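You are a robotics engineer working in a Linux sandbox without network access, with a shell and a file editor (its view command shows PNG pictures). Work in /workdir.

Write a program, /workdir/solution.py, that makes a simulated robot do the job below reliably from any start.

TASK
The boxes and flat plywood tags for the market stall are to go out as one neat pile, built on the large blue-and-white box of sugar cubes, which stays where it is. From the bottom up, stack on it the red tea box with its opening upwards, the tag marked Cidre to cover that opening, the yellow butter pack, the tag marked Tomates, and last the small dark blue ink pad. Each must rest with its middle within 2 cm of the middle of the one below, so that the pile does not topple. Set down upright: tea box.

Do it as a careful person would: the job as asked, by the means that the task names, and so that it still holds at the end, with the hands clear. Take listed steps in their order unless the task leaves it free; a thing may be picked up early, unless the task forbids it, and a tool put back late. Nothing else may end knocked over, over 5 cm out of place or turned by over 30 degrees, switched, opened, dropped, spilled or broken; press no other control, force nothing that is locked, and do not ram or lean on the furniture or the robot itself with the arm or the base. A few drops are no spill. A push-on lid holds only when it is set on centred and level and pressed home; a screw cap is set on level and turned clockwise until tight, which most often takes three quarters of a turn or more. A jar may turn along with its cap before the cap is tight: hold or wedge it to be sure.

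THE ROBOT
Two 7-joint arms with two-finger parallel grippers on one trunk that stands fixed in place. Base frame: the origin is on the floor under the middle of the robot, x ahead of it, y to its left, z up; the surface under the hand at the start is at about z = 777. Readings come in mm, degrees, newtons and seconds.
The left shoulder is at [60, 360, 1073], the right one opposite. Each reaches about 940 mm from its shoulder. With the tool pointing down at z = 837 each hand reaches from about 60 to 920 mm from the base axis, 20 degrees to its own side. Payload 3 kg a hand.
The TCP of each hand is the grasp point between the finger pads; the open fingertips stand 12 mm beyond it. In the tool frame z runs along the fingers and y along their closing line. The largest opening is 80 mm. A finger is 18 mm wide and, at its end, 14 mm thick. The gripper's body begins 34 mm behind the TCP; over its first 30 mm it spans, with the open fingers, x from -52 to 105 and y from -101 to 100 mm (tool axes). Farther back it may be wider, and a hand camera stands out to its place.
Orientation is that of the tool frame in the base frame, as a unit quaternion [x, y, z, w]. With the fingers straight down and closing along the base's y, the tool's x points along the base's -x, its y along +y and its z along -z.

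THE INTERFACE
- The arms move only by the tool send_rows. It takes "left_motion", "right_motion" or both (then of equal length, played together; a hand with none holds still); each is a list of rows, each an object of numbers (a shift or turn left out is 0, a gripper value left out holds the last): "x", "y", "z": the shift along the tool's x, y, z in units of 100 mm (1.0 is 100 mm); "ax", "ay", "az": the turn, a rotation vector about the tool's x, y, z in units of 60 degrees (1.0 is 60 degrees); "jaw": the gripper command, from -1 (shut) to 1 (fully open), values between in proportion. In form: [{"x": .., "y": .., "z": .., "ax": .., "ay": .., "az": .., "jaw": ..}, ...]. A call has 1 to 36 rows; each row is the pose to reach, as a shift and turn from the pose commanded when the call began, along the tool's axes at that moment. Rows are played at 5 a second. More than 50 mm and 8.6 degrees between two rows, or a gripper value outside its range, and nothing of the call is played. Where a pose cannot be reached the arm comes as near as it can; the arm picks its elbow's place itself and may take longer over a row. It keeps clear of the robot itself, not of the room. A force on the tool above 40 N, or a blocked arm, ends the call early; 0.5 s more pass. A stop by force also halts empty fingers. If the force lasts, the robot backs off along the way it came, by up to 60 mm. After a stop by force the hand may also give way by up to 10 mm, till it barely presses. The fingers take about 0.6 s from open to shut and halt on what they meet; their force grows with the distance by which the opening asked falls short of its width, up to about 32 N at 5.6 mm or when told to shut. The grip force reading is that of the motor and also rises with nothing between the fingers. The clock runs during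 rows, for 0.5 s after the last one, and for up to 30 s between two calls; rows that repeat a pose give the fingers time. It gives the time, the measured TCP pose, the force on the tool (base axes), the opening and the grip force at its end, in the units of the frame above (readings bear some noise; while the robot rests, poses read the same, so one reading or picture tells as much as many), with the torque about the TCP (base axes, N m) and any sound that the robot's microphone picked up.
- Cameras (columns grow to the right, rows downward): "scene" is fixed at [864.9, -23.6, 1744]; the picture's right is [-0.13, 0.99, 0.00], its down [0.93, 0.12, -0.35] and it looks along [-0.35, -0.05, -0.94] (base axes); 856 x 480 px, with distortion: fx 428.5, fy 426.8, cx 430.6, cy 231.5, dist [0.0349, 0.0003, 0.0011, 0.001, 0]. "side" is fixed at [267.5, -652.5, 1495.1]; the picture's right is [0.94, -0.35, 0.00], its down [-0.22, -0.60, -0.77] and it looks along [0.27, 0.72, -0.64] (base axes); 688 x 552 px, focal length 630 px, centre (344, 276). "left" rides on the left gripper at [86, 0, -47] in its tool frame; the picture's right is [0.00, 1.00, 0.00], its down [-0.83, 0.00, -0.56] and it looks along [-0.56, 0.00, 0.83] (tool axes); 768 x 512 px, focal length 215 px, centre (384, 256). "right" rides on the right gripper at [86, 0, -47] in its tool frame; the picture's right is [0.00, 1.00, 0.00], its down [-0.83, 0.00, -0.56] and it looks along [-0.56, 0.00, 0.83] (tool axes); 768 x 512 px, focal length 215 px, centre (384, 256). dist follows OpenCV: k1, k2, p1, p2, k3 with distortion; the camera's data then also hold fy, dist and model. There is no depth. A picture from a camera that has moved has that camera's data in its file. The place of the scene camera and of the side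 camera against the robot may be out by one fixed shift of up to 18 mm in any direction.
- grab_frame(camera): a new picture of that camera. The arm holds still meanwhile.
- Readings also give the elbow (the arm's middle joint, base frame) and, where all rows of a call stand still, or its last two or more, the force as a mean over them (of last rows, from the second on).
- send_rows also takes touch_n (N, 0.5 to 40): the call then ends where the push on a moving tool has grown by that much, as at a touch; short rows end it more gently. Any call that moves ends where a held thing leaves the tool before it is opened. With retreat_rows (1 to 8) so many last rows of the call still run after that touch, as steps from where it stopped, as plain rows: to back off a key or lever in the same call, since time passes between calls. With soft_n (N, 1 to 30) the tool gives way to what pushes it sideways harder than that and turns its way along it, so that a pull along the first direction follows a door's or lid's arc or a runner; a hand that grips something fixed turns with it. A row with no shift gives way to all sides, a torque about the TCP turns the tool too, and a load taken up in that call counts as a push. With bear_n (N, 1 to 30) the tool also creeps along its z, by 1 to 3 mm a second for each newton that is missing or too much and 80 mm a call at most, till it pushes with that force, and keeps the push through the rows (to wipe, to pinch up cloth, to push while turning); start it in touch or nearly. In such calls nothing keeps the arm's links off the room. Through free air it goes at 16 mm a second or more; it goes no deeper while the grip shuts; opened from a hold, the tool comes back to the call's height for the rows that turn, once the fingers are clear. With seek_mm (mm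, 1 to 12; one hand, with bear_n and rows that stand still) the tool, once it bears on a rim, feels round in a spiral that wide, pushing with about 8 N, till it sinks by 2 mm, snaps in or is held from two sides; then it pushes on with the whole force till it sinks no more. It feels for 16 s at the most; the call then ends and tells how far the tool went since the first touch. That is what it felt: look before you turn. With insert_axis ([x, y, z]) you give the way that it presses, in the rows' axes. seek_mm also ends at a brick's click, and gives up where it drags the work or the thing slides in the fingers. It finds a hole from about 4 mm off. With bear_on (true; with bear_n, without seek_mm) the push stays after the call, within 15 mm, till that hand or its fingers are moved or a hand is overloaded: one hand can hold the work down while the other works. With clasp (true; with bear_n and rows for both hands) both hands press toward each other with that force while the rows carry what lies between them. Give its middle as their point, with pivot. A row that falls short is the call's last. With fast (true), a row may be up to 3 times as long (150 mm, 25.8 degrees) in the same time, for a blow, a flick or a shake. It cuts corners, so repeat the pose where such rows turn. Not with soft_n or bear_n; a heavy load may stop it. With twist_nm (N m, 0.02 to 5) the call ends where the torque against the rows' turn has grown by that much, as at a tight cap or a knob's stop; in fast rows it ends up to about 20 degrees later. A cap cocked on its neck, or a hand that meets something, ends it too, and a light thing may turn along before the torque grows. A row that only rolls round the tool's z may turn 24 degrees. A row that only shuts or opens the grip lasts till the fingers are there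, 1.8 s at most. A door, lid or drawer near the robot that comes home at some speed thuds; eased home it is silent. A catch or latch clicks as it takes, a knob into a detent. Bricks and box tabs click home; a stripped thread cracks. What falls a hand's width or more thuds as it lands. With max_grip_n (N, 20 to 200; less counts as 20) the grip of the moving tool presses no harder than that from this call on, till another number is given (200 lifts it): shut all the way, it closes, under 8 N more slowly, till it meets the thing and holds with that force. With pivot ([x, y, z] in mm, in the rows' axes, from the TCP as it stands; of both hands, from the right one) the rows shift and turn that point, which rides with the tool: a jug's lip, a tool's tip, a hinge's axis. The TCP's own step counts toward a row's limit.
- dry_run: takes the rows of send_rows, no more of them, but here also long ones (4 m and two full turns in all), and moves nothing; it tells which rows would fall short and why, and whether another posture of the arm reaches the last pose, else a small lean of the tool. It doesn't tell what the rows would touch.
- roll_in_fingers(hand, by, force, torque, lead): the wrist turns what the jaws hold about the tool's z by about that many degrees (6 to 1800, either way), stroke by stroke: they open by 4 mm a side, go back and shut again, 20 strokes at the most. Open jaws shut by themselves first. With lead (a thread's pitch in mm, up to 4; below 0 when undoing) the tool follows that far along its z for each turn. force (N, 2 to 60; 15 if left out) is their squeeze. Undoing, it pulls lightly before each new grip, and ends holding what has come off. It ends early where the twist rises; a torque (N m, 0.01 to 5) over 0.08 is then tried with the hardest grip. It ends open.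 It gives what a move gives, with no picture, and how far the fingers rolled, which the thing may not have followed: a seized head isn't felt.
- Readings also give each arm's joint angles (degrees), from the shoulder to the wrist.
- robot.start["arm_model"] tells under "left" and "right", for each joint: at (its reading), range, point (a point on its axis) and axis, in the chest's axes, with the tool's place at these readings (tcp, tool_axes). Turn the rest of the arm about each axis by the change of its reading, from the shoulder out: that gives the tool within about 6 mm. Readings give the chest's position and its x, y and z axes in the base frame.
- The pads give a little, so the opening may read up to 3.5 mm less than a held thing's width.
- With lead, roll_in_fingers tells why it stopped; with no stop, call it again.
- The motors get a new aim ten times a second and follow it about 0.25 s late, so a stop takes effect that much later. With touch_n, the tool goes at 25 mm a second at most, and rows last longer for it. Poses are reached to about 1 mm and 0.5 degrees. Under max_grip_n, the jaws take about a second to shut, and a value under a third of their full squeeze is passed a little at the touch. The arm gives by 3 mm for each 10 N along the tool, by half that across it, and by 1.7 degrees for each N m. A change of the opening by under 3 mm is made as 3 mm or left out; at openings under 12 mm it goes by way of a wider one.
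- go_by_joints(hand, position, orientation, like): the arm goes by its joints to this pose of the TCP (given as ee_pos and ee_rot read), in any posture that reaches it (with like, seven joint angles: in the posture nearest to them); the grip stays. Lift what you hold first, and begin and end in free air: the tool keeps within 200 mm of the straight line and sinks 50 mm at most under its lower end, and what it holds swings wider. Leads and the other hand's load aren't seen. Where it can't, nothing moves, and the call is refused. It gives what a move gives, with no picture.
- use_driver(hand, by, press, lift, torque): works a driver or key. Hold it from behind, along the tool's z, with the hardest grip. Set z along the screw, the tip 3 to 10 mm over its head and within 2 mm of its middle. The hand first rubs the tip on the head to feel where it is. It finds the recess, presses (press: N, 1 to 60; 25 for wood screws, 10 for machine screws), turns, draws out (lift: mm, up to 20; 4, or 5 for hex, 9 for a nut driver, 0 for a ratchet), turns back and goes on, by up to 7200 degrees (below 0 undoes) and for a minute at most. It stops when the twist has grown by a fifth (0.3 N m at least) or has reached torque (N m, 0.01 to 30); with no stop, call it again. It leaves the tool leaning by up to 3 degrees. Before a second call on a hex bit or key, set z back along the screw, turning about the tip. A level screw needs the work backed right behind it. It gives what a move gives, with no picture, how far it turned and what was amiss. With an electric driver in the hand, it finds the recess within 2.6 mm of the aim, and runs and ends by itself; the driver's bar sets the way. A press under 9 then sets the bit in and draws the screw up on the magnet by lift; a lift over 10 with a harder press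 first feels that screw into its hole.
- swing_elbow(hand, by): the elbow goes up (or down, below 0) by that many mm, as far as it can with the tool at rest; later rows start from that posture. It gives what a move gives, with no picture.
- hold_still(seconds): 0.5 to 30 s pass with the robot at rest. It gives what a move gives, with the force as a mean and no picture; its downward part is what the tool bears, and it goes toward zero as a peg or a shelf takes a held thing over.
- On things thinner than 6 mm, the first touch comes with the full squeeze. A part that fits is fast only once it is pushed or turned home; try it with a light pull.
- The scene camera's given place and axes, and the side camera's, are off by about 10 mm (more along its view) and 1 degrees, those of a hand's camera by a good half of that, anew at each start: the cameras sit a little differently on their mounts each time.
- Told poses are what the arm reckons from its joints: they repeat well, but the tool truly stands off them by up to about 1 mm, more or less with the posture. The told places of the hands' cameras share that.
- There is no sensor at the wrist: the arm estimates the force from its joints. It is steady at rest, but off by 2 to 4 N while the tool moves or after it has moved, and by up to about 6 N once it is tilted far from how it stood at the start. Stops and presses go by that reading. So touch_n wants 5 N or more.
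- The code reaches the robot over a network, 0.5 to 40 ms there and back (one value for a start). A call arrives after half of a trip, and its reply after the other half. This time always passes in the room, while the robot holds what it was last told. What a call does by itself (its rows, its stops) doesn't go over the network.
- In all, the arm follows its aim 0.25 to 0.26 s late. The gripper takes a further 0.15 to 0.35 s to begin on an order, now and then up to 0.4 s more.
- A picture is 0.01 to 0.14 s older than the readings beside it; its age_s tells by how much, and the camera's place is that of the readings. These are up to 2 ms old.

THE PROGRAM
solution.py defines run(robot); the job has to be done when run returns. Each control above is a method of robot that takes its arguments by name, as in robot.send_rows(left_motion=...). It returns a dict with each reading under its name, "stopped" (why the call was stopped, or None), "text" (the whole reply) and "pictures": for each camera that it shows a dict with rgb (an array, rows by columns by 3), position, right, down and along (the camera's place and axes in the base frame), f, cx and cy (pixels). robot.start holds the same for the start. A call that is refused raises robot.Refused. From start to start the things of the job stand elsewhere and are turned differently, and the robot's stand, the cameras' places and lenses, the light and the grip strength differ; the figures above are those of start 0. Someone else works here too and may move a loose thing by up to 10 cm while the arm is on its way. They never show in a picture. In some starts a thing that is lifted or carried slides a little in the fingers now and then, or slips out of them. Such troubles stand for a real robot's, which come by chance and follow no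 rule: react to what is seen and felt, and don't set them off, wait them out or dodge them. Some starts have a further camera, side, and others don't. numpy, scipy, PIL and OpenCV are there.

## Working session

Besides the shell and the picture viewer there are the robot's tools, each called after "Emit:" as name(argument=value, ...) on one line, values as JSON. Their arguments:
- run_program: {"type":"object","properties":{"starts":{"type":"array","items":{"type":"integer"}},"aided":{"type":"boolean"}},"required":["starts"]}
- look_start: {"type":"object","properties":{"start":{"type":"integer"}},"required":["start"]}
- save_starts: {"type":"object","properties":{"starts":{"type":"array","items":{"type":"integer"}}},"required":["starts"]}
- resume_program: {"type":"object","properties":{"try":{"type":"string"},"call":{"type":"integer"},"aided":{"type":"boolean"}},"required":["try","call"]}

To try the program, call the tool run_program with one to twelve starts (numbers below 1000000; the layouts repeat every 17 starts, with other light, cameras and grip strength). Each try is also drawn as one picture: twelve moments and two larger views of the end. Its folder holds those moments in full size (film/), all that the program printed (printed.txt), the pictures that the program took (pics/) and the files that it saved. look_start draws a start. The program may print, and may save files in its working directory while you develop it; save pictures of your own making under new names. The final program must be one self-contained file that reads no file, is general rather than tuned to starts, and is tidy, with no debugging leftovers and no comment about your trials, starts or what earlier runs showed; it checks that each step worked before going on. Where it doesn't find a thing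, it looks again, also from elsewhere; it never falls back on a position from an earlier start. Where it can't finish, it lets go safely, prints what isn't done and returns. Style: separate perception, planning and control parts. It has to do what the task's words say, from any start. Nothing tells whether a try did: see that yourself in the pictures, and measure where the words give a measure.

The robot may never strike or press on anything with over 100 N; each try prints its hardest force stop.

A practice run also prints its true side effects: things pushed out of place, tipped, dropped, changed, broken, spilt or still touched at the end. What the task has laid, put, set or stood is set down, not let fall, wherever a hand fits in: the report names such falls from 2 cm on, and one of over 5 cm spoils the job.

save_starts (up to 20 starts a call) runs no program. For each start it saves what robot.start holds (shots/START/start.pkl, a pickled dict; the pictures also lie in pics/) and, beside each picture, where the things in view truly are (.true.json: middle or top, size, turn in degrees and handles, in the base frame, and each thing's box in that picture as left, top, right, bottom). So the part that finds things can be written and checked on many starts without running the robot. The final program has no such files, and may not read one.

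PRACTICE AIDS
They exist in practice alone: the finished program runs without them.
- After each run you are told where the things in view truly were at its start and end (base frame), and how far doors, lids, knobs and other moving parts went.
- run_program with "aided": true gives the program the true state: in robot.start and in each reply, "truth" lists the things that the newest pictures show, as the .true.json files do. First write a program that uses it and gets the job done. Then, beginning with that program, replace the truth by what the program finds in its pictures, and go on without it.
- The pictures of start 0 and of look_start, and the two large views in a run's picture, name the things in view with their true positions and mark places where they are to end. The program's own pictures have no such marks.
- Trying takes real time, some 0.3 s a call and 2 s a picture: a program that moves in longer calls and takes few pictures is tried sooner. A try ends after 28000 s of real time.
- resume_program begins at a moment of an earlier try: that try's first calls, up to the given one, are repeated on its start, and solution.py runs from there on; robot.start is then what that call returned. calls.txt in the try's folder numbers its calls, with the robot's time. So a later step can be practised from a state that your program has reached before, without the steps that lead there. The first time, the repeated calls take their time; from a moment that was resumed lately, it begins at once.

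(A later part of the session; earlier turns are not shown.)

```bash
cd /workdir && cat src/40_job.py src/50_spy.py src/55_drop.py
```

```text
class Job:
    """Looks, picks a move, makes it and checks it, until the pile stands."""

    def __init__(self, robot):
        self.arms = {side: Arm(robot, side) for side in SIDES}
        self.reaches = [arm.reach for arm in self.arms.values()]
        self.middle = rough_middle([arm.view_in(robot.start) for arm in self.arms.values()])
        self.scene = unexplored(self.middle)
        self.last_seen, self.missed, self.clutter_map = {}, {}, None

    def run(self):
        self.survey()
        for _ in range(MOST_MOVES):
            if not unstacked(self.scene):
                return
            self.attempt(self.choose(self.scene) or self.way_out())

    def finish(self):
        for arm in self.arms.values():
            with contextlib.suppress(Setback):
                self.park(arm, [box.centre for box in self.scene.things.values()] + [self.middle])
        for name in self.scene.missing:
            print(f"The {name} was not found.")
        left_over = unstacked(self.scene, GREATEST_OFFSET)
        print(f"Not stacked: {', '.join(left_over)}." if left_over else "The pile stands.")

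    # Getting about

    def other(self, arm):
        return next(other for other in self.arms.values() if other is not arm)

    def travel(self, arm, goal, opening=None):
        route = plan_route(arm.reach, arm.aim, goal, self.scene, arm.load)
        arm.move(route, 40 if arm.load is None else 30, opening)

    def park(self, arm, work):
        pose = plan_parking(arm.reach, self.other(arm).reach, work)
        if pose_gap(pose, arm.aim)[0] > 10:
            self.travel(arm, pose)

    def make_room(self, arm, work):
        with contextlib.suppress(Setback):
            self.park(self.other(arm), [*work, arm.aim[:3, 3]])

    # Looking

    def look_around(self, arm, place, radii):
        poses = plan_lookouts(arm.reach, place, self.scene, radii)
        self.make_room(arm, [pose[:3, 3] for pose in poses])
        views = []
        for pose in poses:
            if arm.can_follow(arm.reach.sweep(arm.aim, pose)):
                with contextlib.suppress(Setback):
                    self.travel(arm, pose, FULL_OPENING)
                views.append(arm.look())
        return views

    def places_to_search(self, first):
        yield first
        for name in self.scene.missing:
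            if name in self.last_seen and np.linalg.norm(self.last_seen[name].centre[:2] - first[:2]) > 80:
                yield self.last_seen[name].centre
        ahead = unit(self.middle)
        yield from self.middle + 200 * np.array([ahead[::-1] * (-1, 1), ahead[::-1] * (1, -1), ahead])

    def survey(self):
        """Calibrate the cameras, and map the counter and all that is on it."""
        calibrated = []
        for place in self.places_to_search(self.middle):
            views = [view for arm in self.arms.values() for view in self.look_around(arm, place, (450, 620))]
            with contextlib.suppress(Setback):
                counter = map_counter(views, place)
                self.scene = add_missing(views, self.scene.extended(counter.outline) if calibrated else counter, {})
                self.scene = self.scene.walled([reach.shoulder for reach in self.reaches])
                calibrated += views
            if not self.scene.missing:
                break
        if not calibrated:
            raise Setback("the pictures show too little of the counter")
        self.clutter_map = ClutterMap(self.scene)
        self.map_clutter(calibrated)
        for place in plan_close_looks(self.scene):
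            self.look_again(place)

    def map_clutter(self, views):
        self.clutter_map.add(views, self.scene)
        self.scene = replace(self.scene, clutter=self.clutter_map.points())

    def look_again(self, place):
        """Bring the scene round a place up to date, and search on until nothing is missing."""
        self.last_seen.update(self.scene.things)
        for spot in self.places_to_search(place):
            views = []
            for arm in sorted(self.arms.values(), key=lambda arm: arm.remoteness(spot)):
                views += self.look_around(arm, spot, (340, 750))
                if len(views) > 2:
                    self.scene = bring_up_to_date(views, self.scene, spot, self.last_seen)
                    if not self.scene.missing:
                        self.map_clutter(views)
                        return

    def measure(self, view, name, weight):
        """Correct a thing's place by a clear, close view of it."""
        self.accept(name, recheck([view], self.scene, name), weight)

    def confirm(self, view, name, weight, *screens):
        """Make sure that a thing is still in its place, by a view that may show just a part of it."""
        known = self.scene.things[name]
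        clue = Clue(view, known, [*self.scene.without(name).things.values(), *screens])
        self.accept(name, sight([clue], known, RESTING), weight)

    def accept(self, name, sighting, weight):
        """Move a thing that share of the way to a sighting, which has to bear the scene out."""
        known = self.scene.things[name]
        if sighting.merit > FAIR and max(pose_gap(known.pose, sighting.thing.pose)) < 9:
            self.scene = self.scene.with_thing(name, known.at(blend(known.pose, sighting.thing.pose, weight)))
        # A thing that was missed at this place before has since been found there from several sides.
        elif name not in self.missed or self.missed[name].offset_from(known) > 5:
            self.missed[name] = known
            raise Setback(f"the {name} does not show where it should be")

    # Handling

    def choose(self, scene):
        """The best move in a scene that the arm can make, or None."""
        for move in plan_next(scene, self.reaches):
            arm = self.arms[move.side]
            self.make_room(arm, [move.start[:3, 3], move.end[:3, 3]])
            if arm.can_follow(move.course(arm.reach, arm.aim)):
                return move
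        return None

    def way_out(self):
        """A move found by a fresh look or, at last, by leaving it to the hand to feel whether tall clutter is there."""
        next_thing = self.scene.things.get(unstacked(self.scene)[0])
        self.look_again(self.middle if next_thing is None else next_thing.centre)
        low = self.scene.clutter[self.scene.clutter[:, 2] < self.scene.floor + 25]
        move = self.choose(self.scene) or self.choose(replace(self.scene, clutter=low))
        if move is None:
            raise Setback("no move is left that would bring the pile on")
        return move

    def attempt(self, move):
        arm = self.arms[move.side]
        self.last_seen.update(self.scene.things)
        try:
            self.reach_for(arm, move)
            if move.pushing:
                self.push(arm, move)
            else:
                self.carry(arm, move)
            self.measure(arm.look(), move.name, 0.6)
        except Setback as setback:
            print(f"Setback with the {move.name}: {setback}")
            mishaps = (move.start[:2, 3],) * (6 if isinstance(setback, Collision) else 1)
            self.scene = replace(self.scene, mishaps=self.scene.mishaps + mishaps)
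            place = arm.pose[:3, 3]
            with contextlib.suppress(Setback):
                arm.withdraw()
            self.look_again(place)

    def reach_for(self, arm, move):
        """Bring the hand down beside a thing, going by close views of it."""
        known = self.scene.things[move.name]
        self.travel(arm, raised(move.start, HOVER + 35), move.opening)
        if abs(arm.opening - move.opening) > 3:
            arm.set_opening(move.opening)
        arm.descend(raised(move.start, HOVER))
        self.measure(arm.look(), move.name, 0.9)
        start = self.scene.things[move.name].levelled().pose @ np.linalg.inv(known.levelled().pose) @ move.start
        start[2, 3] = move.start[2, 3]
        arm.descend(raised(start, HOVER - 15))
        arm.descend(raised(start, 6 if is_thin(known) else 0))
        if is_thin(known) and arm.feel_toward(raised(start, -6), 0.9):
            arm.skim(1.2 if move.pushing else 0.8)
        if not move.pushing:
            self.confirm(arm.look(), move.name, 0.0)

    def push(self, arm, move):
        origin = arm.aim
        ways = [(pose - move.start)[:3, 3] for pose in (*move.via, move.end)]
        blocked = any(arm.feel_toward(shifted(origin, way), 5, force=8) for way in ways)
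        arm.move([raised(shifted(arm.aim, -3 * unit(ways[0])), 3)])
        if blocked:
            raise Setback("the push met resistance")
        self.scene = outcome(self.scene, move)
        arm.withdraw()
        arm.set_opening(FULL_OPENING)

    def carry(self, arm, move):
        """Grip a thing and set it down at the move's goal or, failing that, where it was."""
        thing, origin = self.scene.things[move.name], arm.aim
        off_centre = np.linalg.norm(origin[:2, 3] - thing.centre[:2])
        arm.grip(thing, np.interp(off_centre, (12, 30), GRIP_FORCES[move.name]))
        self.scene = self.scene.without(move.name)
        goal = thing.at(move.goal).settled()
        try:
            arm.rise(headroom(thing) + 5, step=15)
            self.watch_load(arm)
            self.travel(arm, raised(arm.placing(move.end, goal), headroom(thing)))
            view = self.watch_load(arm)
            if is_stacked(self.scene.with_thing(move.name, goal), move.name, NEAT_OFFSET):
                self.confirm(view, BELOW[move.name], 0.4, arm.held)
                goal = goal.at(pose_on(self.scene.things[BELOW[move.name]], goal, goal.yaw))
            early = arm.lower(arm.placing(arm.aim, goal))
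        except Setback:
            if arm.holds():
                self.put_back(arm, origin)
            raise
        resting = level_pose(goal.centre, goal.yaw + wrap(tool_angles(arm.pose)[0] - goal.yaw, 90))
        self.scene = self.scene.with_thing(move.name, goal.at(raised(resting, np.clip(early + TOUCH_GIVE, 0, 2.5))))
        arm.withdraw()

    def watch_load(self, arm):
        """Feel and see whether the load has slid in the fingers; gives the view."""
        arm.squeeze()
        view = arm.look()
        arm.load = arm.load.at(np.linalg.inv(arm.pose) @ held_as_seen(view, arm.held, self.scene).pose)
        return view

    def put_back(self, arm, origin):
        with contextlib.suppress(Setback):
            self.travel(arm, raised(origin, headroom(arm.load)))
        with contextlib.suppress(Setback):
            arm.feel_toward(raised(arm.aim, origin[2, 3] - arm.aim[2, 3]), 3)


def run(robot):
    job = Job(robot)
    try:
        job.run()
    except Setback as setback:
        print(f"Stopping: {setback}.")
    job.finish()

# ---- development only ----
import pickle, time, inspect, traceback
LOG=[]; G={}
np.set_printoptions(suppress=True,linewidth=200)
def _tb(t):
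    c=np.array(t['centre']); c[2]=np.mean(t['foot_top_z']); return Box(level_pose(c,t['yaw']),np.array(t['size']))
def _cmp(name,b):
    T=[t for t in G['spy'].truth or [] if 'size' in t and (t['name']==name or ('tag' in t['name'] and name in TAGS))]
    s='at %s yaw %.0f tilt %.0f'%(b.centre.round(),b.yaw,b.tilt)+('' if b.is_upright else ' LIE%s'%(b.look.lie,))
    if not T: return s+' (no truth)'
    t=min(T,key=lambda t:np.linalg.norm(_tb(t).centre-b.centre)); e=localise(_tb(t).pose,b.centre)
    return s+' err %s %.1f ttilt %s%s'%(e.round(1),wrap(b.yaw-t['yaw'],180),t['tilt'],' BIGERR' if np.linalg.norm(e)>8 else '')
def _sc(sc): return dict(things={n:(b.pose,b.size,LOOKS[n].index(b.look)) for n,b in sc.things.items()},outline=sc.outline,floor=sc.floor)
class Spy:
    def __init__(s,robot): s._r=robot; s.start=robot.start; s.Refused=robot.Refused; s.n=0; s.last=robot.start; s.truth=robot.start.get('truth'); s.at={}
    def __getattr__(s,k):
        f=getattr(s._r,k)
        def g(**kw):
            o=f(**kw); s.n+=1
            if 'time_s' in o and 'left_ee_pos' in o: s.last=o
            if k=='send_rows':
                side='left' if 'left_motion' in kw else 'right'
                print(f"   #{s.n} t={o['time_s']} {side[0]} n={len(kw[side+'_motion'])} {o[side+'_ee_pos']} F={o[side+'_wrist_force']} w={o[side+'_grip_width']} g={o[side+'_grip_force']}",(o['stopped'] or '')[:70],o.get('heard') or '')
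            if k=='dry_run' and 'every' not in o['text']: print('  dry',o['text'][:200])
            if k=='grab_frame':
                s.truth=o.get('truth'); job=G['job']
                note='/'.join(f.function for f in inspect.stack()[2:6] if f.function in vars(Job))
                for t in s.truth or []:
                    if t['name'] in PILE:
                        n=t['name']
                        if n in s.at and np.linalg.norm(np.subtract(t['centre'],s.at[n][0]))>4 and (n!=G.get('cur') and n!=s.at[n][1] or 'reach_for' in note): print('  !! MOVED',n,s.at[n][0],'->',t['centre'],note)
                        s.at[n]=(t['centre'],G.get('cur'))
                c=kw['camera']; p=dict(o['pictures'][c]); p['rgb']=cv2.imencode('.png',p['rgb'])[1]
                LOG.append(dict(n=s.n,cam=c,pic=p,truth=s.truth,note=f"{G.get('cur')}:{note}",scene=_sc(job.scene),cams={k:(a.camera.mount,a.camera.white) for k,a in job.arms.items()},read={a:b for a,b in s.last.items() if a not in('pictures','text','truth')}))
            return o
        return g
def _wrap(owner,name,after):
    f=owner[name] if isinstance(owner,dict) else getattr(owner,name)
    def g(*a,**k):
        t0=time.process_time(); r=f(*a,**k); after(r,time.process_time()-t0,*a); return r
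    owner.__setitem__(name,g) if isinstance(owner,dict) else setattr(owner,name,g)
def _name(b): return b.name
def _s(s): return 'sup %.2f ov %.2f merit %.2f'%(s.support,s.overlap,s.merit)
_wrap(globals(),'find',lambda r,t,v,*a:print('  FIND #%d'%G['spy'].n,_name(r.thing),len(v),'views',_s(r),_cmp(_name(r.thing),r.thing),r.thing.size.round(),'%.1fs'%t))
_wrap(globals(),'track',lambda r,t,v,g,f,*a:print('  TRACK #%d'%G['spy'].n,_name(r.thing),'held' if f is PINCHED else len(v),_s(r),'gap %.1f %.1f'%pose_gap(g.pose,r.thing.pose),_cmp(_name(r.thing),r.thing)))
_wrap(globals(),'lettering_aspect',lambda r,t,v,tag,sc:print('  LETTER',r,tag.centre.round()))
_wrap(globals(),'map_counter',lambda r,t,v,m:print('  COUNTER',len(v),'views',round(r.floor,1),[x['foot_top_z'][0] for x in G['spy'].truth or [] if x['name']==SUGAR],'%.1fs'%t))
_wrap(Job,'map_clutter',lambda r,t,job,v:print('  CLUTTER #%d'%G['spy'].n,len(job.scene.clutter),'%.1fs'%t))
_wrap(Arm,'lower',lambda r,t,a,p:print('  LOWER early %.1f'%(a.pose-p)[2,3]))
def _plan(m,t,job,_):
    if m is None: return print('NO PLAN')
    G['cur']=m.name; box=job.scene.things[m.name]
    print('PLAN #%d'%G['spy'].n,m.name,'PUSH' if m.pushing else 'STACK' if is_stacked(job.scene.with_thing(m.name,box.at(m.goal)),m.name,5) else 'REMOVE',m.side,'cost %.1f'%m.cost,'grip',localise(box.pose,m.start[:3,3]).round(),np.round(tool_angles(m.start)),np.round(tool_angles(m.end)),'by',(m.goal-box.pose)[:3,3].round(),round(m.opening),'%.1fs'%t)
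_wrap(Job,'choose',_plan)
_accept=Job.accept
def _acc(job,name,s,w):
    if w<.5: print('  CONFIRM',name,_s(s),'gap %.1f %.1f'%pose_gap(job.scene.things[name].pose,s.thing.pose),_cmp(name,s.thing))
    return _accept(job,name,s,w)
Job.accept=_acc
_wrap(Job,'__init__',lambda r,t,job,robot:G.update(job=job))
_run=run
def run(robot):
    G['spy']=Spy(robot)
    try: _run(G['spy'])
    except Exception: print('CRASH',traceback.format_exc())
    st=dict(robot.start); st['pictures']={c:{**p,'rgb':cv2.imencode('.png',p['rgb'])[1]} for c,p in st['pictures'].items()}
    st['clutter']=G['job'].scene.clutter; st['scene']=_sc(G['job'].scene)
    pickle.dump(st,open('start.pkl','wb'))
    for i in range(0,len(LOG),20): pickle.dump(LOG[i:i+20],open(f'log{i//20}.pkl','wb'))
    print('\n'*3+' '*2500)
# ---- development only: let go near the pile, to exercise the recovery ----
_travel=Job.travel; DROPPED={}
def _drop_travel(job,arm,goal,opening=None):
    name=G.get('cur')
    if 'rng' not in G: G['rng']=np.random.default_rng(int(abs(sum(G['spy'].start['left_ee_pos']))*10))
    if arm.load is not None and name not in DROPPED and np.linalg.norm(goal[:2,3]-job.scene.things[SUGAR].centre[:2])<50:
        DROPPED[name]=1
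        if G['rng'].random()<0.6:
            d=G['rng'].uniform(25,130)
            poses=interpolate(arm.aim,plan_route(arm.reach,arm.aim,goal,job.scene,arm.load),8)
            poses=list(itertools.takewhile(lambda p:np.linalg.norm(p[:2,3]-goal[:2,3])>d,poses))
            if poses:
                arm.move(poses,30); arm.set_opening(80); arm.robot.hold_still(seconds=1)
                raise Setback('INJECTED drop at %s'%localise(job.scene.things[SUGAR].pose,arm.held.centre).round())
    _travel(job,arm,goal,opening)
Job.travel=_drop_travel
```

```bash
cd /workdir && sed -n 1,290p src/15_find.py
```

```text
def ramp(values, zero, one):
    return np.clip((values - zero) / (one - zero), 0, 1)


def any_blue(red, blue, bright):
    return ramp(blue - 0.5 * red, 0.2, 0.5) * ramp(blue, 0.1, 0.25)


def navy(red, blue, bright):
    return ramp(blue, 0.15, 0.35) * ramp(red + 0.45 * blue, -0.12, 0.0)


def scarlet(red, blue, bright):
    return ramp(red, 0.3, 0.7) * ramp(blue, -0.8, -0.5) * ramp(bright, -1.3, -0.6)


def yellow(red, blue, bright):
    return ramp(blue + red, -0.25, -0.55) * ramp(red, -0.25, -0.1)


def plywood(red, blue, bright):
    """About 1 in white light, and up to 2 in warm light, which tints the counter too."""
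    return (2 * ramp(red - blue + 0.2 * bright, 0.06, 0.78) * ramp(blue + red, -0.5, -0.3)
            * ramp(blue + red, 0.25, 0.1) * ramp(bright, -0.8, -0.4))


def charcoal(red, blue, bright):
    return ramp(bright, -0.4, -0.9) * ramp(red - blue, 0.2, 0.0)


def white(red, blue, bright):
    return ramp(blue + red, -0.55, -0.25) * ramp(bright, -0.9, -0.5)


def not_red(red, blue, bright):
    return ramp(red, 0.6, 0.3)


def colourful(red, blue, bright):
    return ramp(np.hypot(red, 0.7 * blue), 0.22, 0.34)


def black(red, blue, bright):
    return ramp(bright, -0.5, -0.9)


# The six ways to lie, as turns from upright about a thing's length and about its width.
UPRIGHT = (0, 0)
LIES = (UPRIGHT, (180, 0), (90, 0), (-90, 0), (0, 90), (0, -90))


@dataclass(frozen=True)
class Look:
    """The tint and shape of a thing, and the way in which it lies.

    Rings of four vertices, each given by its shares of the length, width and
    height, are joined by walls; after these come the base and the lid. The
    faces whose numbers are in bare lack the tint.
    """

    tint: object = None
    rings: tuple = ((1, 1, -0.5), (1, 1, 0.5))
    bare: tuple = ()
    lie: tuple = UPRIGHT

    def axes(self):
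        """As columns, the directions of the thing's length, width and lid in the frame in which it lies."""
        return Rotation.from_euler("xy", self.lie, degrees=True).as_matrix().round()

    def turn_from(self, other):
        return Rotation.from_matrix(self.axes @ other.axes.T)

    def vertices(self):
        ring = np.array([(0.5, 0.5, 1), (-0.5, 0.5, 1), (-0.5, -0.5, 1), (0.5, -0.5, 1)])
        return np.vstack([ring * shares for shares in self.rings]) @ self.axes.T

    def faces(self):
        """Vertex indices, anticlockwise as seen from outside."""
        top = len(self.vertices) - 4
        walls = [np.add(ring, (i, (i + 1) % 4, (i + 1) % 4 + 4, i + 4)) for ring in range(0, top, 4) for i in range(4)]
        return np.array([*walls, (3, 2, 1, 0), top + np.arange(4)])

    def tinted_faces(self):
        return np.delete(self.faces, list(self.bare), axis=0)


def border(faces, pixels):
    """Pairs of vertex indices round those of the faces that show, given the vertices' pixels."""
    sides = {pair for face in faces.tolist() if cv2.contourArea(np.float32(pixels[face]), True) < 0
             for pair in zip(face, face[1:] + face[:1])}
    return {pair for pair in sides if pair[::-1] not in sides}


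CUBOID = Look()
CARTON = ((0.98, 0.86, -0.5), (0.97, 0.91, 0.08), (0.92, 0.75, 0.54))
PADDED_CASE = ((1, 1, -0.5), (1, 1, 0.35), (0.9, 0.85, 0.5))

# For each thing, the ways in which it may lie, the usual one first.
LOOKS = {
    SUGAR: [Look(any_blue, bare=(1, 3))],
    TEA: [Look(scarlet, CARTON, (1, 3, 9), lie) for lie in LIES],
    CIDRE: [Look(plywood)],
    BUTTER: [Look(yellow, lie=lie) for lie in LIES],
    TOMATES: [Look(plywood)],
    INK: [Look(navy, PADDED_CASE, tuple(range(9))), *(Look(charcoal, lie=lie) for lie in LIES[1:])],
}

# The tint that tells a thing's lid or opening from its base, and the least share that it covers.
LID_MARKS = {TEA: (not_red, 0.5), BUTTER: (white, 0.1), INK: (navy, 0.15)}


@dataclass(frozen=True)
class Thing(Box):
    """One of the job's things, and how it looks as it lies."""

    name: str
    look: Look

    @property
    def is_upright(self):
        return self.look.lie == UPRIGHT

    @property
    def is_on_end(self):
        return self.look.axes[2, 0] != 0

    @property
    def is_on_side(self):
        return self.look.axes[2, 1] != 0

    @property
    def lid_normal(self):
        return self.pose[:3, :3] @ self.look.axes[:, 2]

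    def lying_as(self, look):
        return replace(self, size=np.abs(look.axes @ self.look.axes.T) @ self.size, look=look)

    def settled(self):
        """The same thing, described as lying on the face onto which it would tip."""
        ways = [self.lying_as(look).at(self.pose @ make_pose(rotation=self.look.turn_from(look)))
                for look in LOOKS[self.name]]
        return max(ways, key=lambda thing: thing.pose[2, 2] / thing.size[2])

    def reversed(self):
        """The thing in the same place, with its lid where its base was."""
        half_turn = Rotation.from_rotvec(np.pi * self.look.axes[:, 0])
        return self.at(self.pose @ make_pose(rotation=half_turn)).settled()


def unseen(name):
    return Thing(np.eye(4), np.array(ROUGH_SIZE[name], float), name, LOOKS[name][0])


# How far a fit may shift (3), turn (3) and stretch (3) a box, along its own axes.
RESTING = np.array([15, 15, 0, 0, 0, 15, 0, 0, 0])
LOOSE = np.array([15, 15, 10, 15, 15, 15, 0, 0, 0])
UNMEASURED = np.array([15, 15, 0, 0, 0, 15, 0.03, 0.03, 0.03])
PINCHED = np.array([10, 0.3, 10, 1, 8, 0.5, 0, 0, 0])

# Merits of a sighting.
FAIR, LIKELY, CREDIBLE, CERTAIN = 0.85, 1.0, 1.08, 1.33


def vary(poses, changes):
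    """Poses, each shifted and turned along its own axes."""
    steps = np.zeros(changes.shape[:-1] + (4, 4)) + np.eye(4)
    steps[..., :3, 3] = changes[..., :3]
    steps[..., :3, :3] = Rotation.from_rotvec(changes[..., 3:6], degrees=True).as_matrix()
    return poses @ steps


def sample(image, pixels):
    """An image's values at an array of pixel positions."""
    flat = np.float32(np.clip(pixels, -1, 9999)).reshape(len(pixels), -1, 2)
    values = cv2.remap(image, flat, None, cv2.INTER_LINEAR, borderMode=cv2.BORDER_REPLICATE)
    return values.reshape(pixels.shape[:-1] + image.shape[2:])


def sum_within(row_sums, polygons):
    """An image's sum within each convex, anticlockwise polygon, from its running sums along the rows."""
    x, y = np.moveaxis(polygons, (-1, -2), (0, 1))[..., None]
    top, bottom = np.clip([y.min(axis=0), y.max(axis=0)], 0, len(row_sums))
    rows = top + (bottom - top) * np.arange(0.05, 1, 0.1, dtype=np.float32)
    fall = np.roll(y, -1, axis=0) - y + 1e-6
    columns = x + (rows - y) * ((np.roll(x, -1, axis=0) - x) / fall)
    left, right = np.where(fall > 0, columns, -np.inf).max(axis=0), np.where(fall > 0, np.inf, columns).min(axis=0)
    before, through = (sample(row_sums, np.stack([ends, rows], axis=-1)) for ends in (left, right))
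    return np.maximum(through - before, 0).mean(axis=-2) * (bottom - top)


class Clue:
    """What one view shows of a thing that is near a guess, among other things that may hide it."""

    def __init__(self, view, guess, others):
        self.view, self.look = view, guess.look
        screens = [*view.fingers, *(other.grown(4) for other in others)]
        self.open = np.float32(view.mask_without(box for box in screens if box.may_hide(guess, view.pose[:3, 3])))
        self.pixel_size = max(localise(view.pose, guess.centre)[2], 40) / view.lens[0, 0]
        tint = self.look.tint(*view.colours)
        window = grid_points(*[np.linspace(-1, 1, 30)] * 2) / self.pixel_size
        inside, around = (sample(tint, view.project(guess.centre) + radius * window) for radius in (35, 85))
        faint, strong = np.minimum(np.percentile(around, (40, 94)), (0.5, 1.0))
        strong = max(strong, faint + 0.4, np.percentile(inside, 75))
        self.tint = np.float32(ramp(tint, max(faint, strong - 1), strong))
        self.sums = np.cumsum(weighted(self.tint, self.open), axis=1)

    def areas(self, look, poses, size, zoom=1.0):
        """For each pose, how much (square mm) of the faces shows with the right tint, and at all."""
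        pixels = self.view.project((look.vertices * size) @ poses[:, :3, :3].swapaxes(1, 2) + poses[:, None, :3, 3])
        pixels += (zoom - 1) * (pixels - np.median(pixels, axis=1, keepdims=True))
        return sum_within(self.sums, np.float32(pixels)[:, look.tinted_faces]).sum(axis=1).T * self.pixel_size ** 2

    def _border_points(self, box):
        """Points on a box's border as shares of its size, their normals, and whether the tint ends there."""
        vertices = self.look.vertices
        pixels = self.view.project(transform(box.pose, vertices * box.size))
        tinted = border(self.look.tinted_faces, pixels)
        rows = []
        for first, last in sorted(tinted | border(self.look.faces, pixels)):
            course = pixels[last] - pixels[first]
            count = int(min(np.linalg.norm((vertices[last] - vertices[first]) * box.size) / 4, np.hypot(*course) / 3))
            normal = unit(course)[::-1] * (-1, 1)
            rows += [(*share, *normal, (first, last) in tinted)
                     for share in np.linspace(vertices[first], vertices[last], count + 2)[1:-1]]
        return np.split(np.reshape(rows, (-1, 6)), (3, 5), axis=1)

    def edges(self, box, scope):
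        """For the points of a box's border that show: shares, normals, the nearest edge and its strength."""
        shares, normals, tinted = self._border_points(box)
        if not len(shares):
            return shares, normals, normals, np.empty(0)
        points = transform(box.pose, shares * box.size)
        spread = max(scope / self.pixel_size, 1.0)
        offsets = np.arange(-2 * spread - 5, 2 * spread + 5, 0.25)
        lines = self.view.project(points)[:, None] + offsets[:, None] * normals[:, None]
        print_width = int(4 * (3 + 1.5 / self.pixel_size))
        tint = ndimage.grey_closing(sample(self.tint, lines), (1, print_width))
        colour = ndimage.grey_closing(np.log(sample(self.view.rgb, lines) + np.float32(15)), (1, print_width, 1))
        fading = np.clip(-15 * ndimage.gaussian_filter1d(tint, 5, axis=1, order=1), 0, 1)
        change = 20 * np.linalg.norm(ndimage.gaussian_filter1d(colour, 2, axis=1, order=1), axis=2)
        strength = change / (1 + change) * np.where(tinted, 0.15 + fading, 0.5)
        best = np.arange(len(lines)), (strength * np.exp(-0.5 * (offsets / spread) ** 2)).argmax(axis=1)
        seen = sample(self.open, lines[:, np.abs(offsets) < 2]).min(axis=1) > 0.5
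        seen &= localise(self.view.pose, points)[:, 2] > 10
        return shares[seen], normals[seen], lines[best][seen], strength[best][seen]


def overlap(clues, poses, size):
    """For each pose, how well (0 to 1) the thing's faces coincide with its tint in the pictures."""
    hit, shown = sum(clue.areas(clue.look, poses, size) for clue in clues)
    around = sum(clue.areas(CUBOID, poses, size, zoom=1.45)[0] for clue in clues)
    return hit / (shown + np.maximum(around - hit, 0) + 100 * len(clues))


def search(clues, box, freedom, floor, yaws=(0,)):
    """The box moved to where it overlaps best, by a random search that narrows down."""
    random = np.random.default_rng(0)
    poses = np.array([box.pose @ level_pose((0, 0, 0), yaw) for yaw in yaws])
    for spread in (1.0, 0.8, 0.6, 0.4, 0.25, 0.15):
        parents = np.repeat(poses, 130 // len(poses), axis=0)
        poses = np.vstack([poses, vary(parents, random.normal(size=(len(parents), 9)) * freedom * spread)])
        lowest = poses[:, 2, 3] - np.abs(poses[:, 2, :3]) @ box.size / 2
        poses[:, 2, 3] += np.maximum(floor - lowest, 0)
        poses = poses[np.argsort(-overlap(clues, poses, box.size))[:10]]
    return box.at(poses[0])


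def fit_edges(clues, guess, freedom, scopes=(6, 3, 1.5)):
    """The box near a guess whose border lies on the pictures' edges, and the share of it that does."""
    def varied(values):
        growth = guess.size * (values * freedom)[6:]
        return guess.grown(growth).at(raised(vary(guess.pose, values * freedom), growth[2] / 2))

    def misses(values, edges):
        box = varied(values)
        return np.concatenate([
            ((clue.view.project(transform(box.pose, shares * box.size)) - pixels) * normals).sum(axis=1)
            * min(clue.pixel_size, 1.0) for clue, (shares, normals, pixels, _) in zip(clues, edges)])

    def residuals(values, edges, weights, scope):
        miss = misses(values, edges) / (0.5 * scope)
        return np.concatenate([weights * np.sign(miss) * np.sqrt(np.log1p(miss ** 2)), values])

    values = np.zeros(len(freedom))
    for scope in scopes:
```

```bash
cd /workdir && sed -n 291,546p src/15_find.py
```

```text
        edges = [clue.edges(varied(values), scope) for clue in clues]
        strengths = np.concatenate([strength for *_, strength in edges])
        values = least_squares(residuals, values, args=(edges, 0.5 * np.sqrt(strengths), scope), max_nfev=10).x
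    met = (np.abs(misses(values, edges)) < 1.5) & (strengths > 0.15)
    return varied(values), met.sum() / max(len(met), 12 * len(clues))


@dataclass(frozen=True)
class Sighting:
    """A thing, the share of its border that lies on edges, and its overlap with the right tint."""

    thing: Thing
    support: float = 0.0
    overlap: float = 0.0

    @property
    def merit(self):
        return self.support + 0.7 * self.overlap


def sight(clues, guess, freedom):
    if not clues:
        return Sighting(guess)
    thing, support = fit_edges(clues, guess, freedom)
    return Sighting(thing, support, overlap(clues, thing.pose[None], thing.size)[0])


def gather_clues(views, guess, scene):
    return [Clue(view, guess, scene.things.values()) for view in views if view.shows(guess.centre)]


def track(views, guess, freedom, scene):
    """The best sighting of a thing at or near the guess; the scene holds the other things."""
    clues = gather_clues(views, guess, scene)
    near = sight(clues, guess, freedom)
    if not clues or near.merit > CERTAIN:
        return near
    farther = sight(clues, search(clues, guess, freedom, min(scene.floor, guess.bottom)), freedom)
    return farther if farther.merit > max(near.merit + 0.1, CREDIBLE) else near


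def grid_over(scene, step, margin):
    low, high = scene.outline.min(axis=0), scene.outline.max(axis=0)
    return Grid((low + high) / 2, (high - low).max() / 2 + margin, step)


def agreed_share(views, images, grid, height, least_views):
    """For each cell, the mean of the images' first channel, given the second as its weight."""
    total, seen = cv2.split(sum(view.from_above(image, grid, height) for view, image in zip(views, images)))
    return total / np.maximum(seen, least_views)


def weighted(image, mask):
    return cv2.merge([image * mask, np.float32(mask)])


def likely_spots(views, thing, scene):
    """Places over the counter where the views agree on a patch of a thing's tint, the likeliest first."""
    grid = grid_over(scene, 6.0, 150)
    images = [cv2.blur(weighted(thing.look.tint(*view.colours), view.unmasked), (3, 3)) for view in views]
    highest = max([scene.floor] + [box.top for box in scene.things.values()])
    heights = np.arange(scene.floor, highest + 10, 12) + thing.size[2] / 2
    blur = np.sqrt(thing.size[0] * thing.size[1]) / 4 / grid.step
    layers = []
    for height in heights:
        agreed = agreed_share(views, images, grid, height, 0.4 * len(views) + 0.5) ** 2
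        patches = cv2.GaussianBlur(agreed, (0, 0), blur) - cv2.GaussianBlur(agreed, (0, 0), 3 * blur)
        layers.append(patches * (1 - (height - heights[0]) / 600))
    best, levels = np.max(layers, axis=0), np.argmax(layers, axis=0)
    peaks = np.argwhere((best == ndimage.maximum_filter(best, 9)) & (best > 0.015))
    spots = [np.array([*grid.place((column, row)), heights[levels[row, column]]])
             for row, column in sorted(peaks, key=lambda peak: -best[tuple(peak)])]
    return [spot for spot in spots if scene.depth(spot) > -150]


def sightings_near(views, thing, spot, scene, freedom):
    """Sightings of a thing that lies on the counter, on another thing or, less likely, aslant."""
    clues = gather_clues(views, replace(thing, pose=make_pose(spot), size=np.ones(3)), scene)
    if len(clues) < 3:
        return
    yaws = range(0, 180, 15)
    tops = [box.top for box in scene.things.values() if box.distance(np.array([*spot[:2], box.centre[2]])) < 15]
    for ground in (scene.floor, *tops):
        guess = thing.at(make_pose((*spot[:2], ground + thing.size[2] / 2)))
        yield sight(clues, search(clues, guess, RESTING, scene.floor, yaws), freedom)
    aslant = sight(clues, search(clues, thing.at(make_pose(spot)), LOOSE, scene.floor, yaws), LOOSE)
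    yield replace(aslant, support=aslant.support - 0.1)


def is_plausible(thing, scene):
    """Whether a thing rests on something, cuts through nothing and is not just a known thing again."""
    gaps = [thing.bottom - scene.floor] + [thing.parting(other)[0] for other in scene.things.values()]
    twins = [other for other in scene.things.values() if other.look.tint is thing.look.tint]
    return -7 < min(gaps) < 14 and all(np.linalg.norm(twin.centre - thing.centre) > 15 for twin in twins)


def find(views, ways_to_lie, scene, freedom=RESTING):
    """The best sighting of a thing anywhere over the counter; the scene holds the other things."""
    best = Sighting(ways_to_lie[0])
    for thing in ways_to_lie:
        for spot in likely_spots(views, thing, scene)[:10]:
            for sighting in sightings_near(views, thing, spot, scene, freedom):
                if sighting.merit > best.merit and is_plausible(sighting.thing, scene):
                    best = sighting
                if best.merit > CERTAIN:
                    return best
    return best


def lid_evidence(views, thing, scene):
    """How much more of the lid's mark than the least share shows where a thing's lid is taken to be."""
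    mark, least_share = LID_MARKS[thing.name]
    shares = grid_points(np.linspace(-0.33, 0.33, 30), np.linspace(-0.33, 0.33, 20), (0.5,))
    points, evidence = transform(thing.pose, shares @ thing.look.axes.T * thing.size), 0.0
    for clue in gather_clues(views, thing, scene):
        pixels = clue.view.project(points)
        facing = max(unit(clue.view.pose[:3, 3] - points.mean(axis=0)) @ thing.lid_normal - 0.15, 0)
        excess = sample(mark(*clue.view.colours), pixels) - least_share
        evidence += facing * np.mean(sample(clue.open, pixels) * excess) / clue.pixel_size ** 2
    return evidence


def with_lid_as_seen(views, thing, scene):
    if thing.name not in LID_MARKS:
        return thing
    return max((thing, thing.reversed()), key=lambda way: lid_evidence(views, way, scene))


def lettering_aspect(views, tag, scene):
    """How many times as long as high the word on a tag is, or None if it shows none."""
    along, across = np.linspace(-0.43, 0.43, 87) * tag.size[0], np.linspace(-0.4, 0.4, 57) * tag.size[1]
    points = grid_points(along, across, (tag.size[2] / 2,))
    total, weights = 0, 1e-9
    for clue in gather_clues(views, tag, scene):
        pixels = clue.view.project(transform(tag.pose, points))
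        shade = np.log(sample(clue.view.rgb, pixels)[:, 0] + 10.0).reshape(len(along), len(across))
        weight = sample(clue.open, pixels) / clue.pixel_size ** 2
        total, weights = total + weight * ndimage.black_tophat(shade, 11).ravel(), weights + weight
    darkness = total / weights
    strokes = points[darkness > max(0.5 * np.percentile(darkness, 98), 0.15)]
    return strokes[:, 0].std() / strokes[:, 1].std() if len(strokes) > 150 else None


class ClutterMap:
    """Sums up for each cell over the counter, near views weighing more, how coloured and how black it shows."""

    def __init__(self, scene):
        self.grid, self.heights = grid_over(scene, 3.0, 50), scene.floor + np.arange(3, 100, 5)
        self.counter = cv2.fillConvexPoly(np.zeros((self.grid.count,) * 2, np.uint8), self.grid.cells(scene.outline), 1)
        self.sums = np.zeros((len(self.heights), *self.counter.shape, 3), np.float32)

    def add(self, views, scene):
        places = self.grid.place(np.indices(self.counter.shape).T)
        for view in views:
            mask = view.mask_without([*view.fingers, *(box.grown(10) for box in scene.things.values())])
            image = cv2.merge([colourful(*view.colours) * mask, black(*view.colours) * mask, np.float32(mask)])
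            weight = np.float32(0.5 + ramp(np.linalg.norm(places - view.pose[:2, 3], axis=-1, keepdims=True), 450, 150))
            for layer, height in zip(self.sums, self.heights):
                layer += weight * view.from_above(image, self.grid, height)

    def _bodies(self, channel, least_size, least_below, most_above):
        shares = self.sums[..., channel] / np.maximum(self.sums[..., 2], 3)
        agreed = (shares > 0.72) & (np.minimum.accumulate(shares) > least_below) & (shares[-1] <= most_above)
        cores = ndimage.minimum_filter(agreed, least_size)
        cores = ndimage.binary_dilation(cores & ndimage.binary_erosion(self.counter, iterations=5), None, 15, cores)
        return agreed & ndimage.maximum_filter(cores, np.add(least_size, 2))

    def points(self):
        """Points on whatever else stands on the counter: low coloured things, and black ones too bulky for shadows."""
        solid = self._bodies(0, (2, 3, 3), 0.2, 0.6) | self._bodies(1, (6, 7, 7), 0.6, 1.0)
        solid = np.logical_or.accumulate(solid[::-1])[::-1]
        cells = np.argwhere(solid & ~ndimage.binary_erosion(solid, border_value=1))
        return np.column_stack([self.grid.place(cells[:, :0:-1]), self.heights[cells[:, 0]] + 2])


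def rough_middle(views):
    """About where the things lie, from views that are not yet calibrated."""
    between_hands = np.mean([view.tool[:3, 3] for view in views], axis=0)
    balance_white(views, Grid(1.3 * between_hands, 300, 10), ROUGH_COUNTER_Z)
    spots = [spot for name in PILE for spot in likely_spots(views, unseen(name), unexplored(between_hands))[:1]]
    spots = np.array([between_hands, *spots])[:, :2]
    distances = np.linalg.norm(spots - np.median(spots, axis=0), axis=1)
    return spots[distances <= max(550, distances.min())].mean(axis=0)


def map_counter(views, middle):
    """Calibrate the cameras by the views, and give the bare counter."""
    floor = counter_height(calibrate(views, middle, ROUGH_COUNTER_Z))
    balance_white(views, Grid(middle, 200, 5), floor)
    return Scene({}, np.empty((0, 3)), counter_outline(views, middle, floor), floor)


def name_tags(views, scene):
    """The scene with the tags' names exchanged if the longer word, Tomates, is on the wrong one."""
    evidence = 0.0
    for name, sign in ((CIDRE, 1), (TOMATES, -1)):
        if scene.has(name) and (aspect := lettering_aspect(views, scene.things[name], scene.without(name))):
            evidence += sign * np.log(aspect / 3.4)
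    names = {CIDRE: TOMATES, TOMATES: CIDRE} if evidence > 0 else {}
    return replace(scene, things={names.get(name, name): thing for name, thing in scene.things.items()},
                   doubted=frozenset(names.get(name, name) for name in scene.doubted))


def add_missing(views, scene, last_seen):
    """The scene with those of its missing things that the views show."""
    missing = scene.missing
    for name in sorted(missing, key=lambda name: (name in scene.doubted, name in TAGS)):
        if name in scene.doubted and scene.is_burdened(name):
            continue
        thing, freedom = (last_seen[name], RESTING) if name in last_seen else (unseen(name), UNMEASURED)
        sighting = find(views, [thing.lying_as(look) for look in LOOKS[name]], scene.without(name), freedom)
        strayed = (name in last_seen) * ramp(scene.depth(sighting.thing.centre), 0, -50)
        if sighting.merit > LIKELY + 0.2 * strayed:
            scene = scene if name in last_seen else scene.extended(sighting.thing.corners)
            scene = scene.with_thing(name, with_lid_as_seen(views, sighting.thing.settled(), scene.without(name)))
    return name_tags(views, scene) if set(TAGS) <= set(missing) else scene


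def recheck(views, scene, name):
    """The best sighting of a thing about where the scene has it."""
    thing = scene.things[name]
    return track(views, thing, RESTING if thing.tilt < 0.1 else LOOSE, scene.without(name))


def review(views, scene, place):
    """The scene with the things round a place as the views show them; those that should show and don't are doubted."""
    for name in sorted(scene.things, key=lambda name: -scene.things[name].top):
        if np.linalg.norm(scene.things[name].centre[:2] - place[:2]) < 220:
            sighting = recheck(views, scene, name)
            if scene.is_burdened(name):
                scene = scene.with_thing(name, sighting.thing if sighting.merit > CERTAIN else scene.things[name])
            elif sighting.merit > LIKELY:
                scene = scene.with_thing(name, sighting.thing)
            else:
                scene = replace(scene, doubted=scene.doubted | {name})
    return scene


def bring_up_to_date(views, scene, place, last_seen):
    """Find and review by turns, since a thing that has moved may hide or uncover others."""
    scene = add_missing(views, scene, last_seen)
    for _ in PILE:
        reviewed = review(views, scene, place)
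        scene = add_missing(views, reviewed, last_seen) if reviewed.doubted - scene.doubted else reviewed
        if scene.missing == reviewed.missing:
            break
    return scene


def held_as_seen(view, expected, scene):
    """A thing between the fingers: as expected, unless the view shows that it has slid."""
    sighting = track([view], expected, PINCHED, scene)
    distance, angle = pose_gap(sighting.thing.pose, expected.pose)
    return sighting.thing if sighting.merit > CREDIBLE and (distance > 8 or angle > 7) else expected
```

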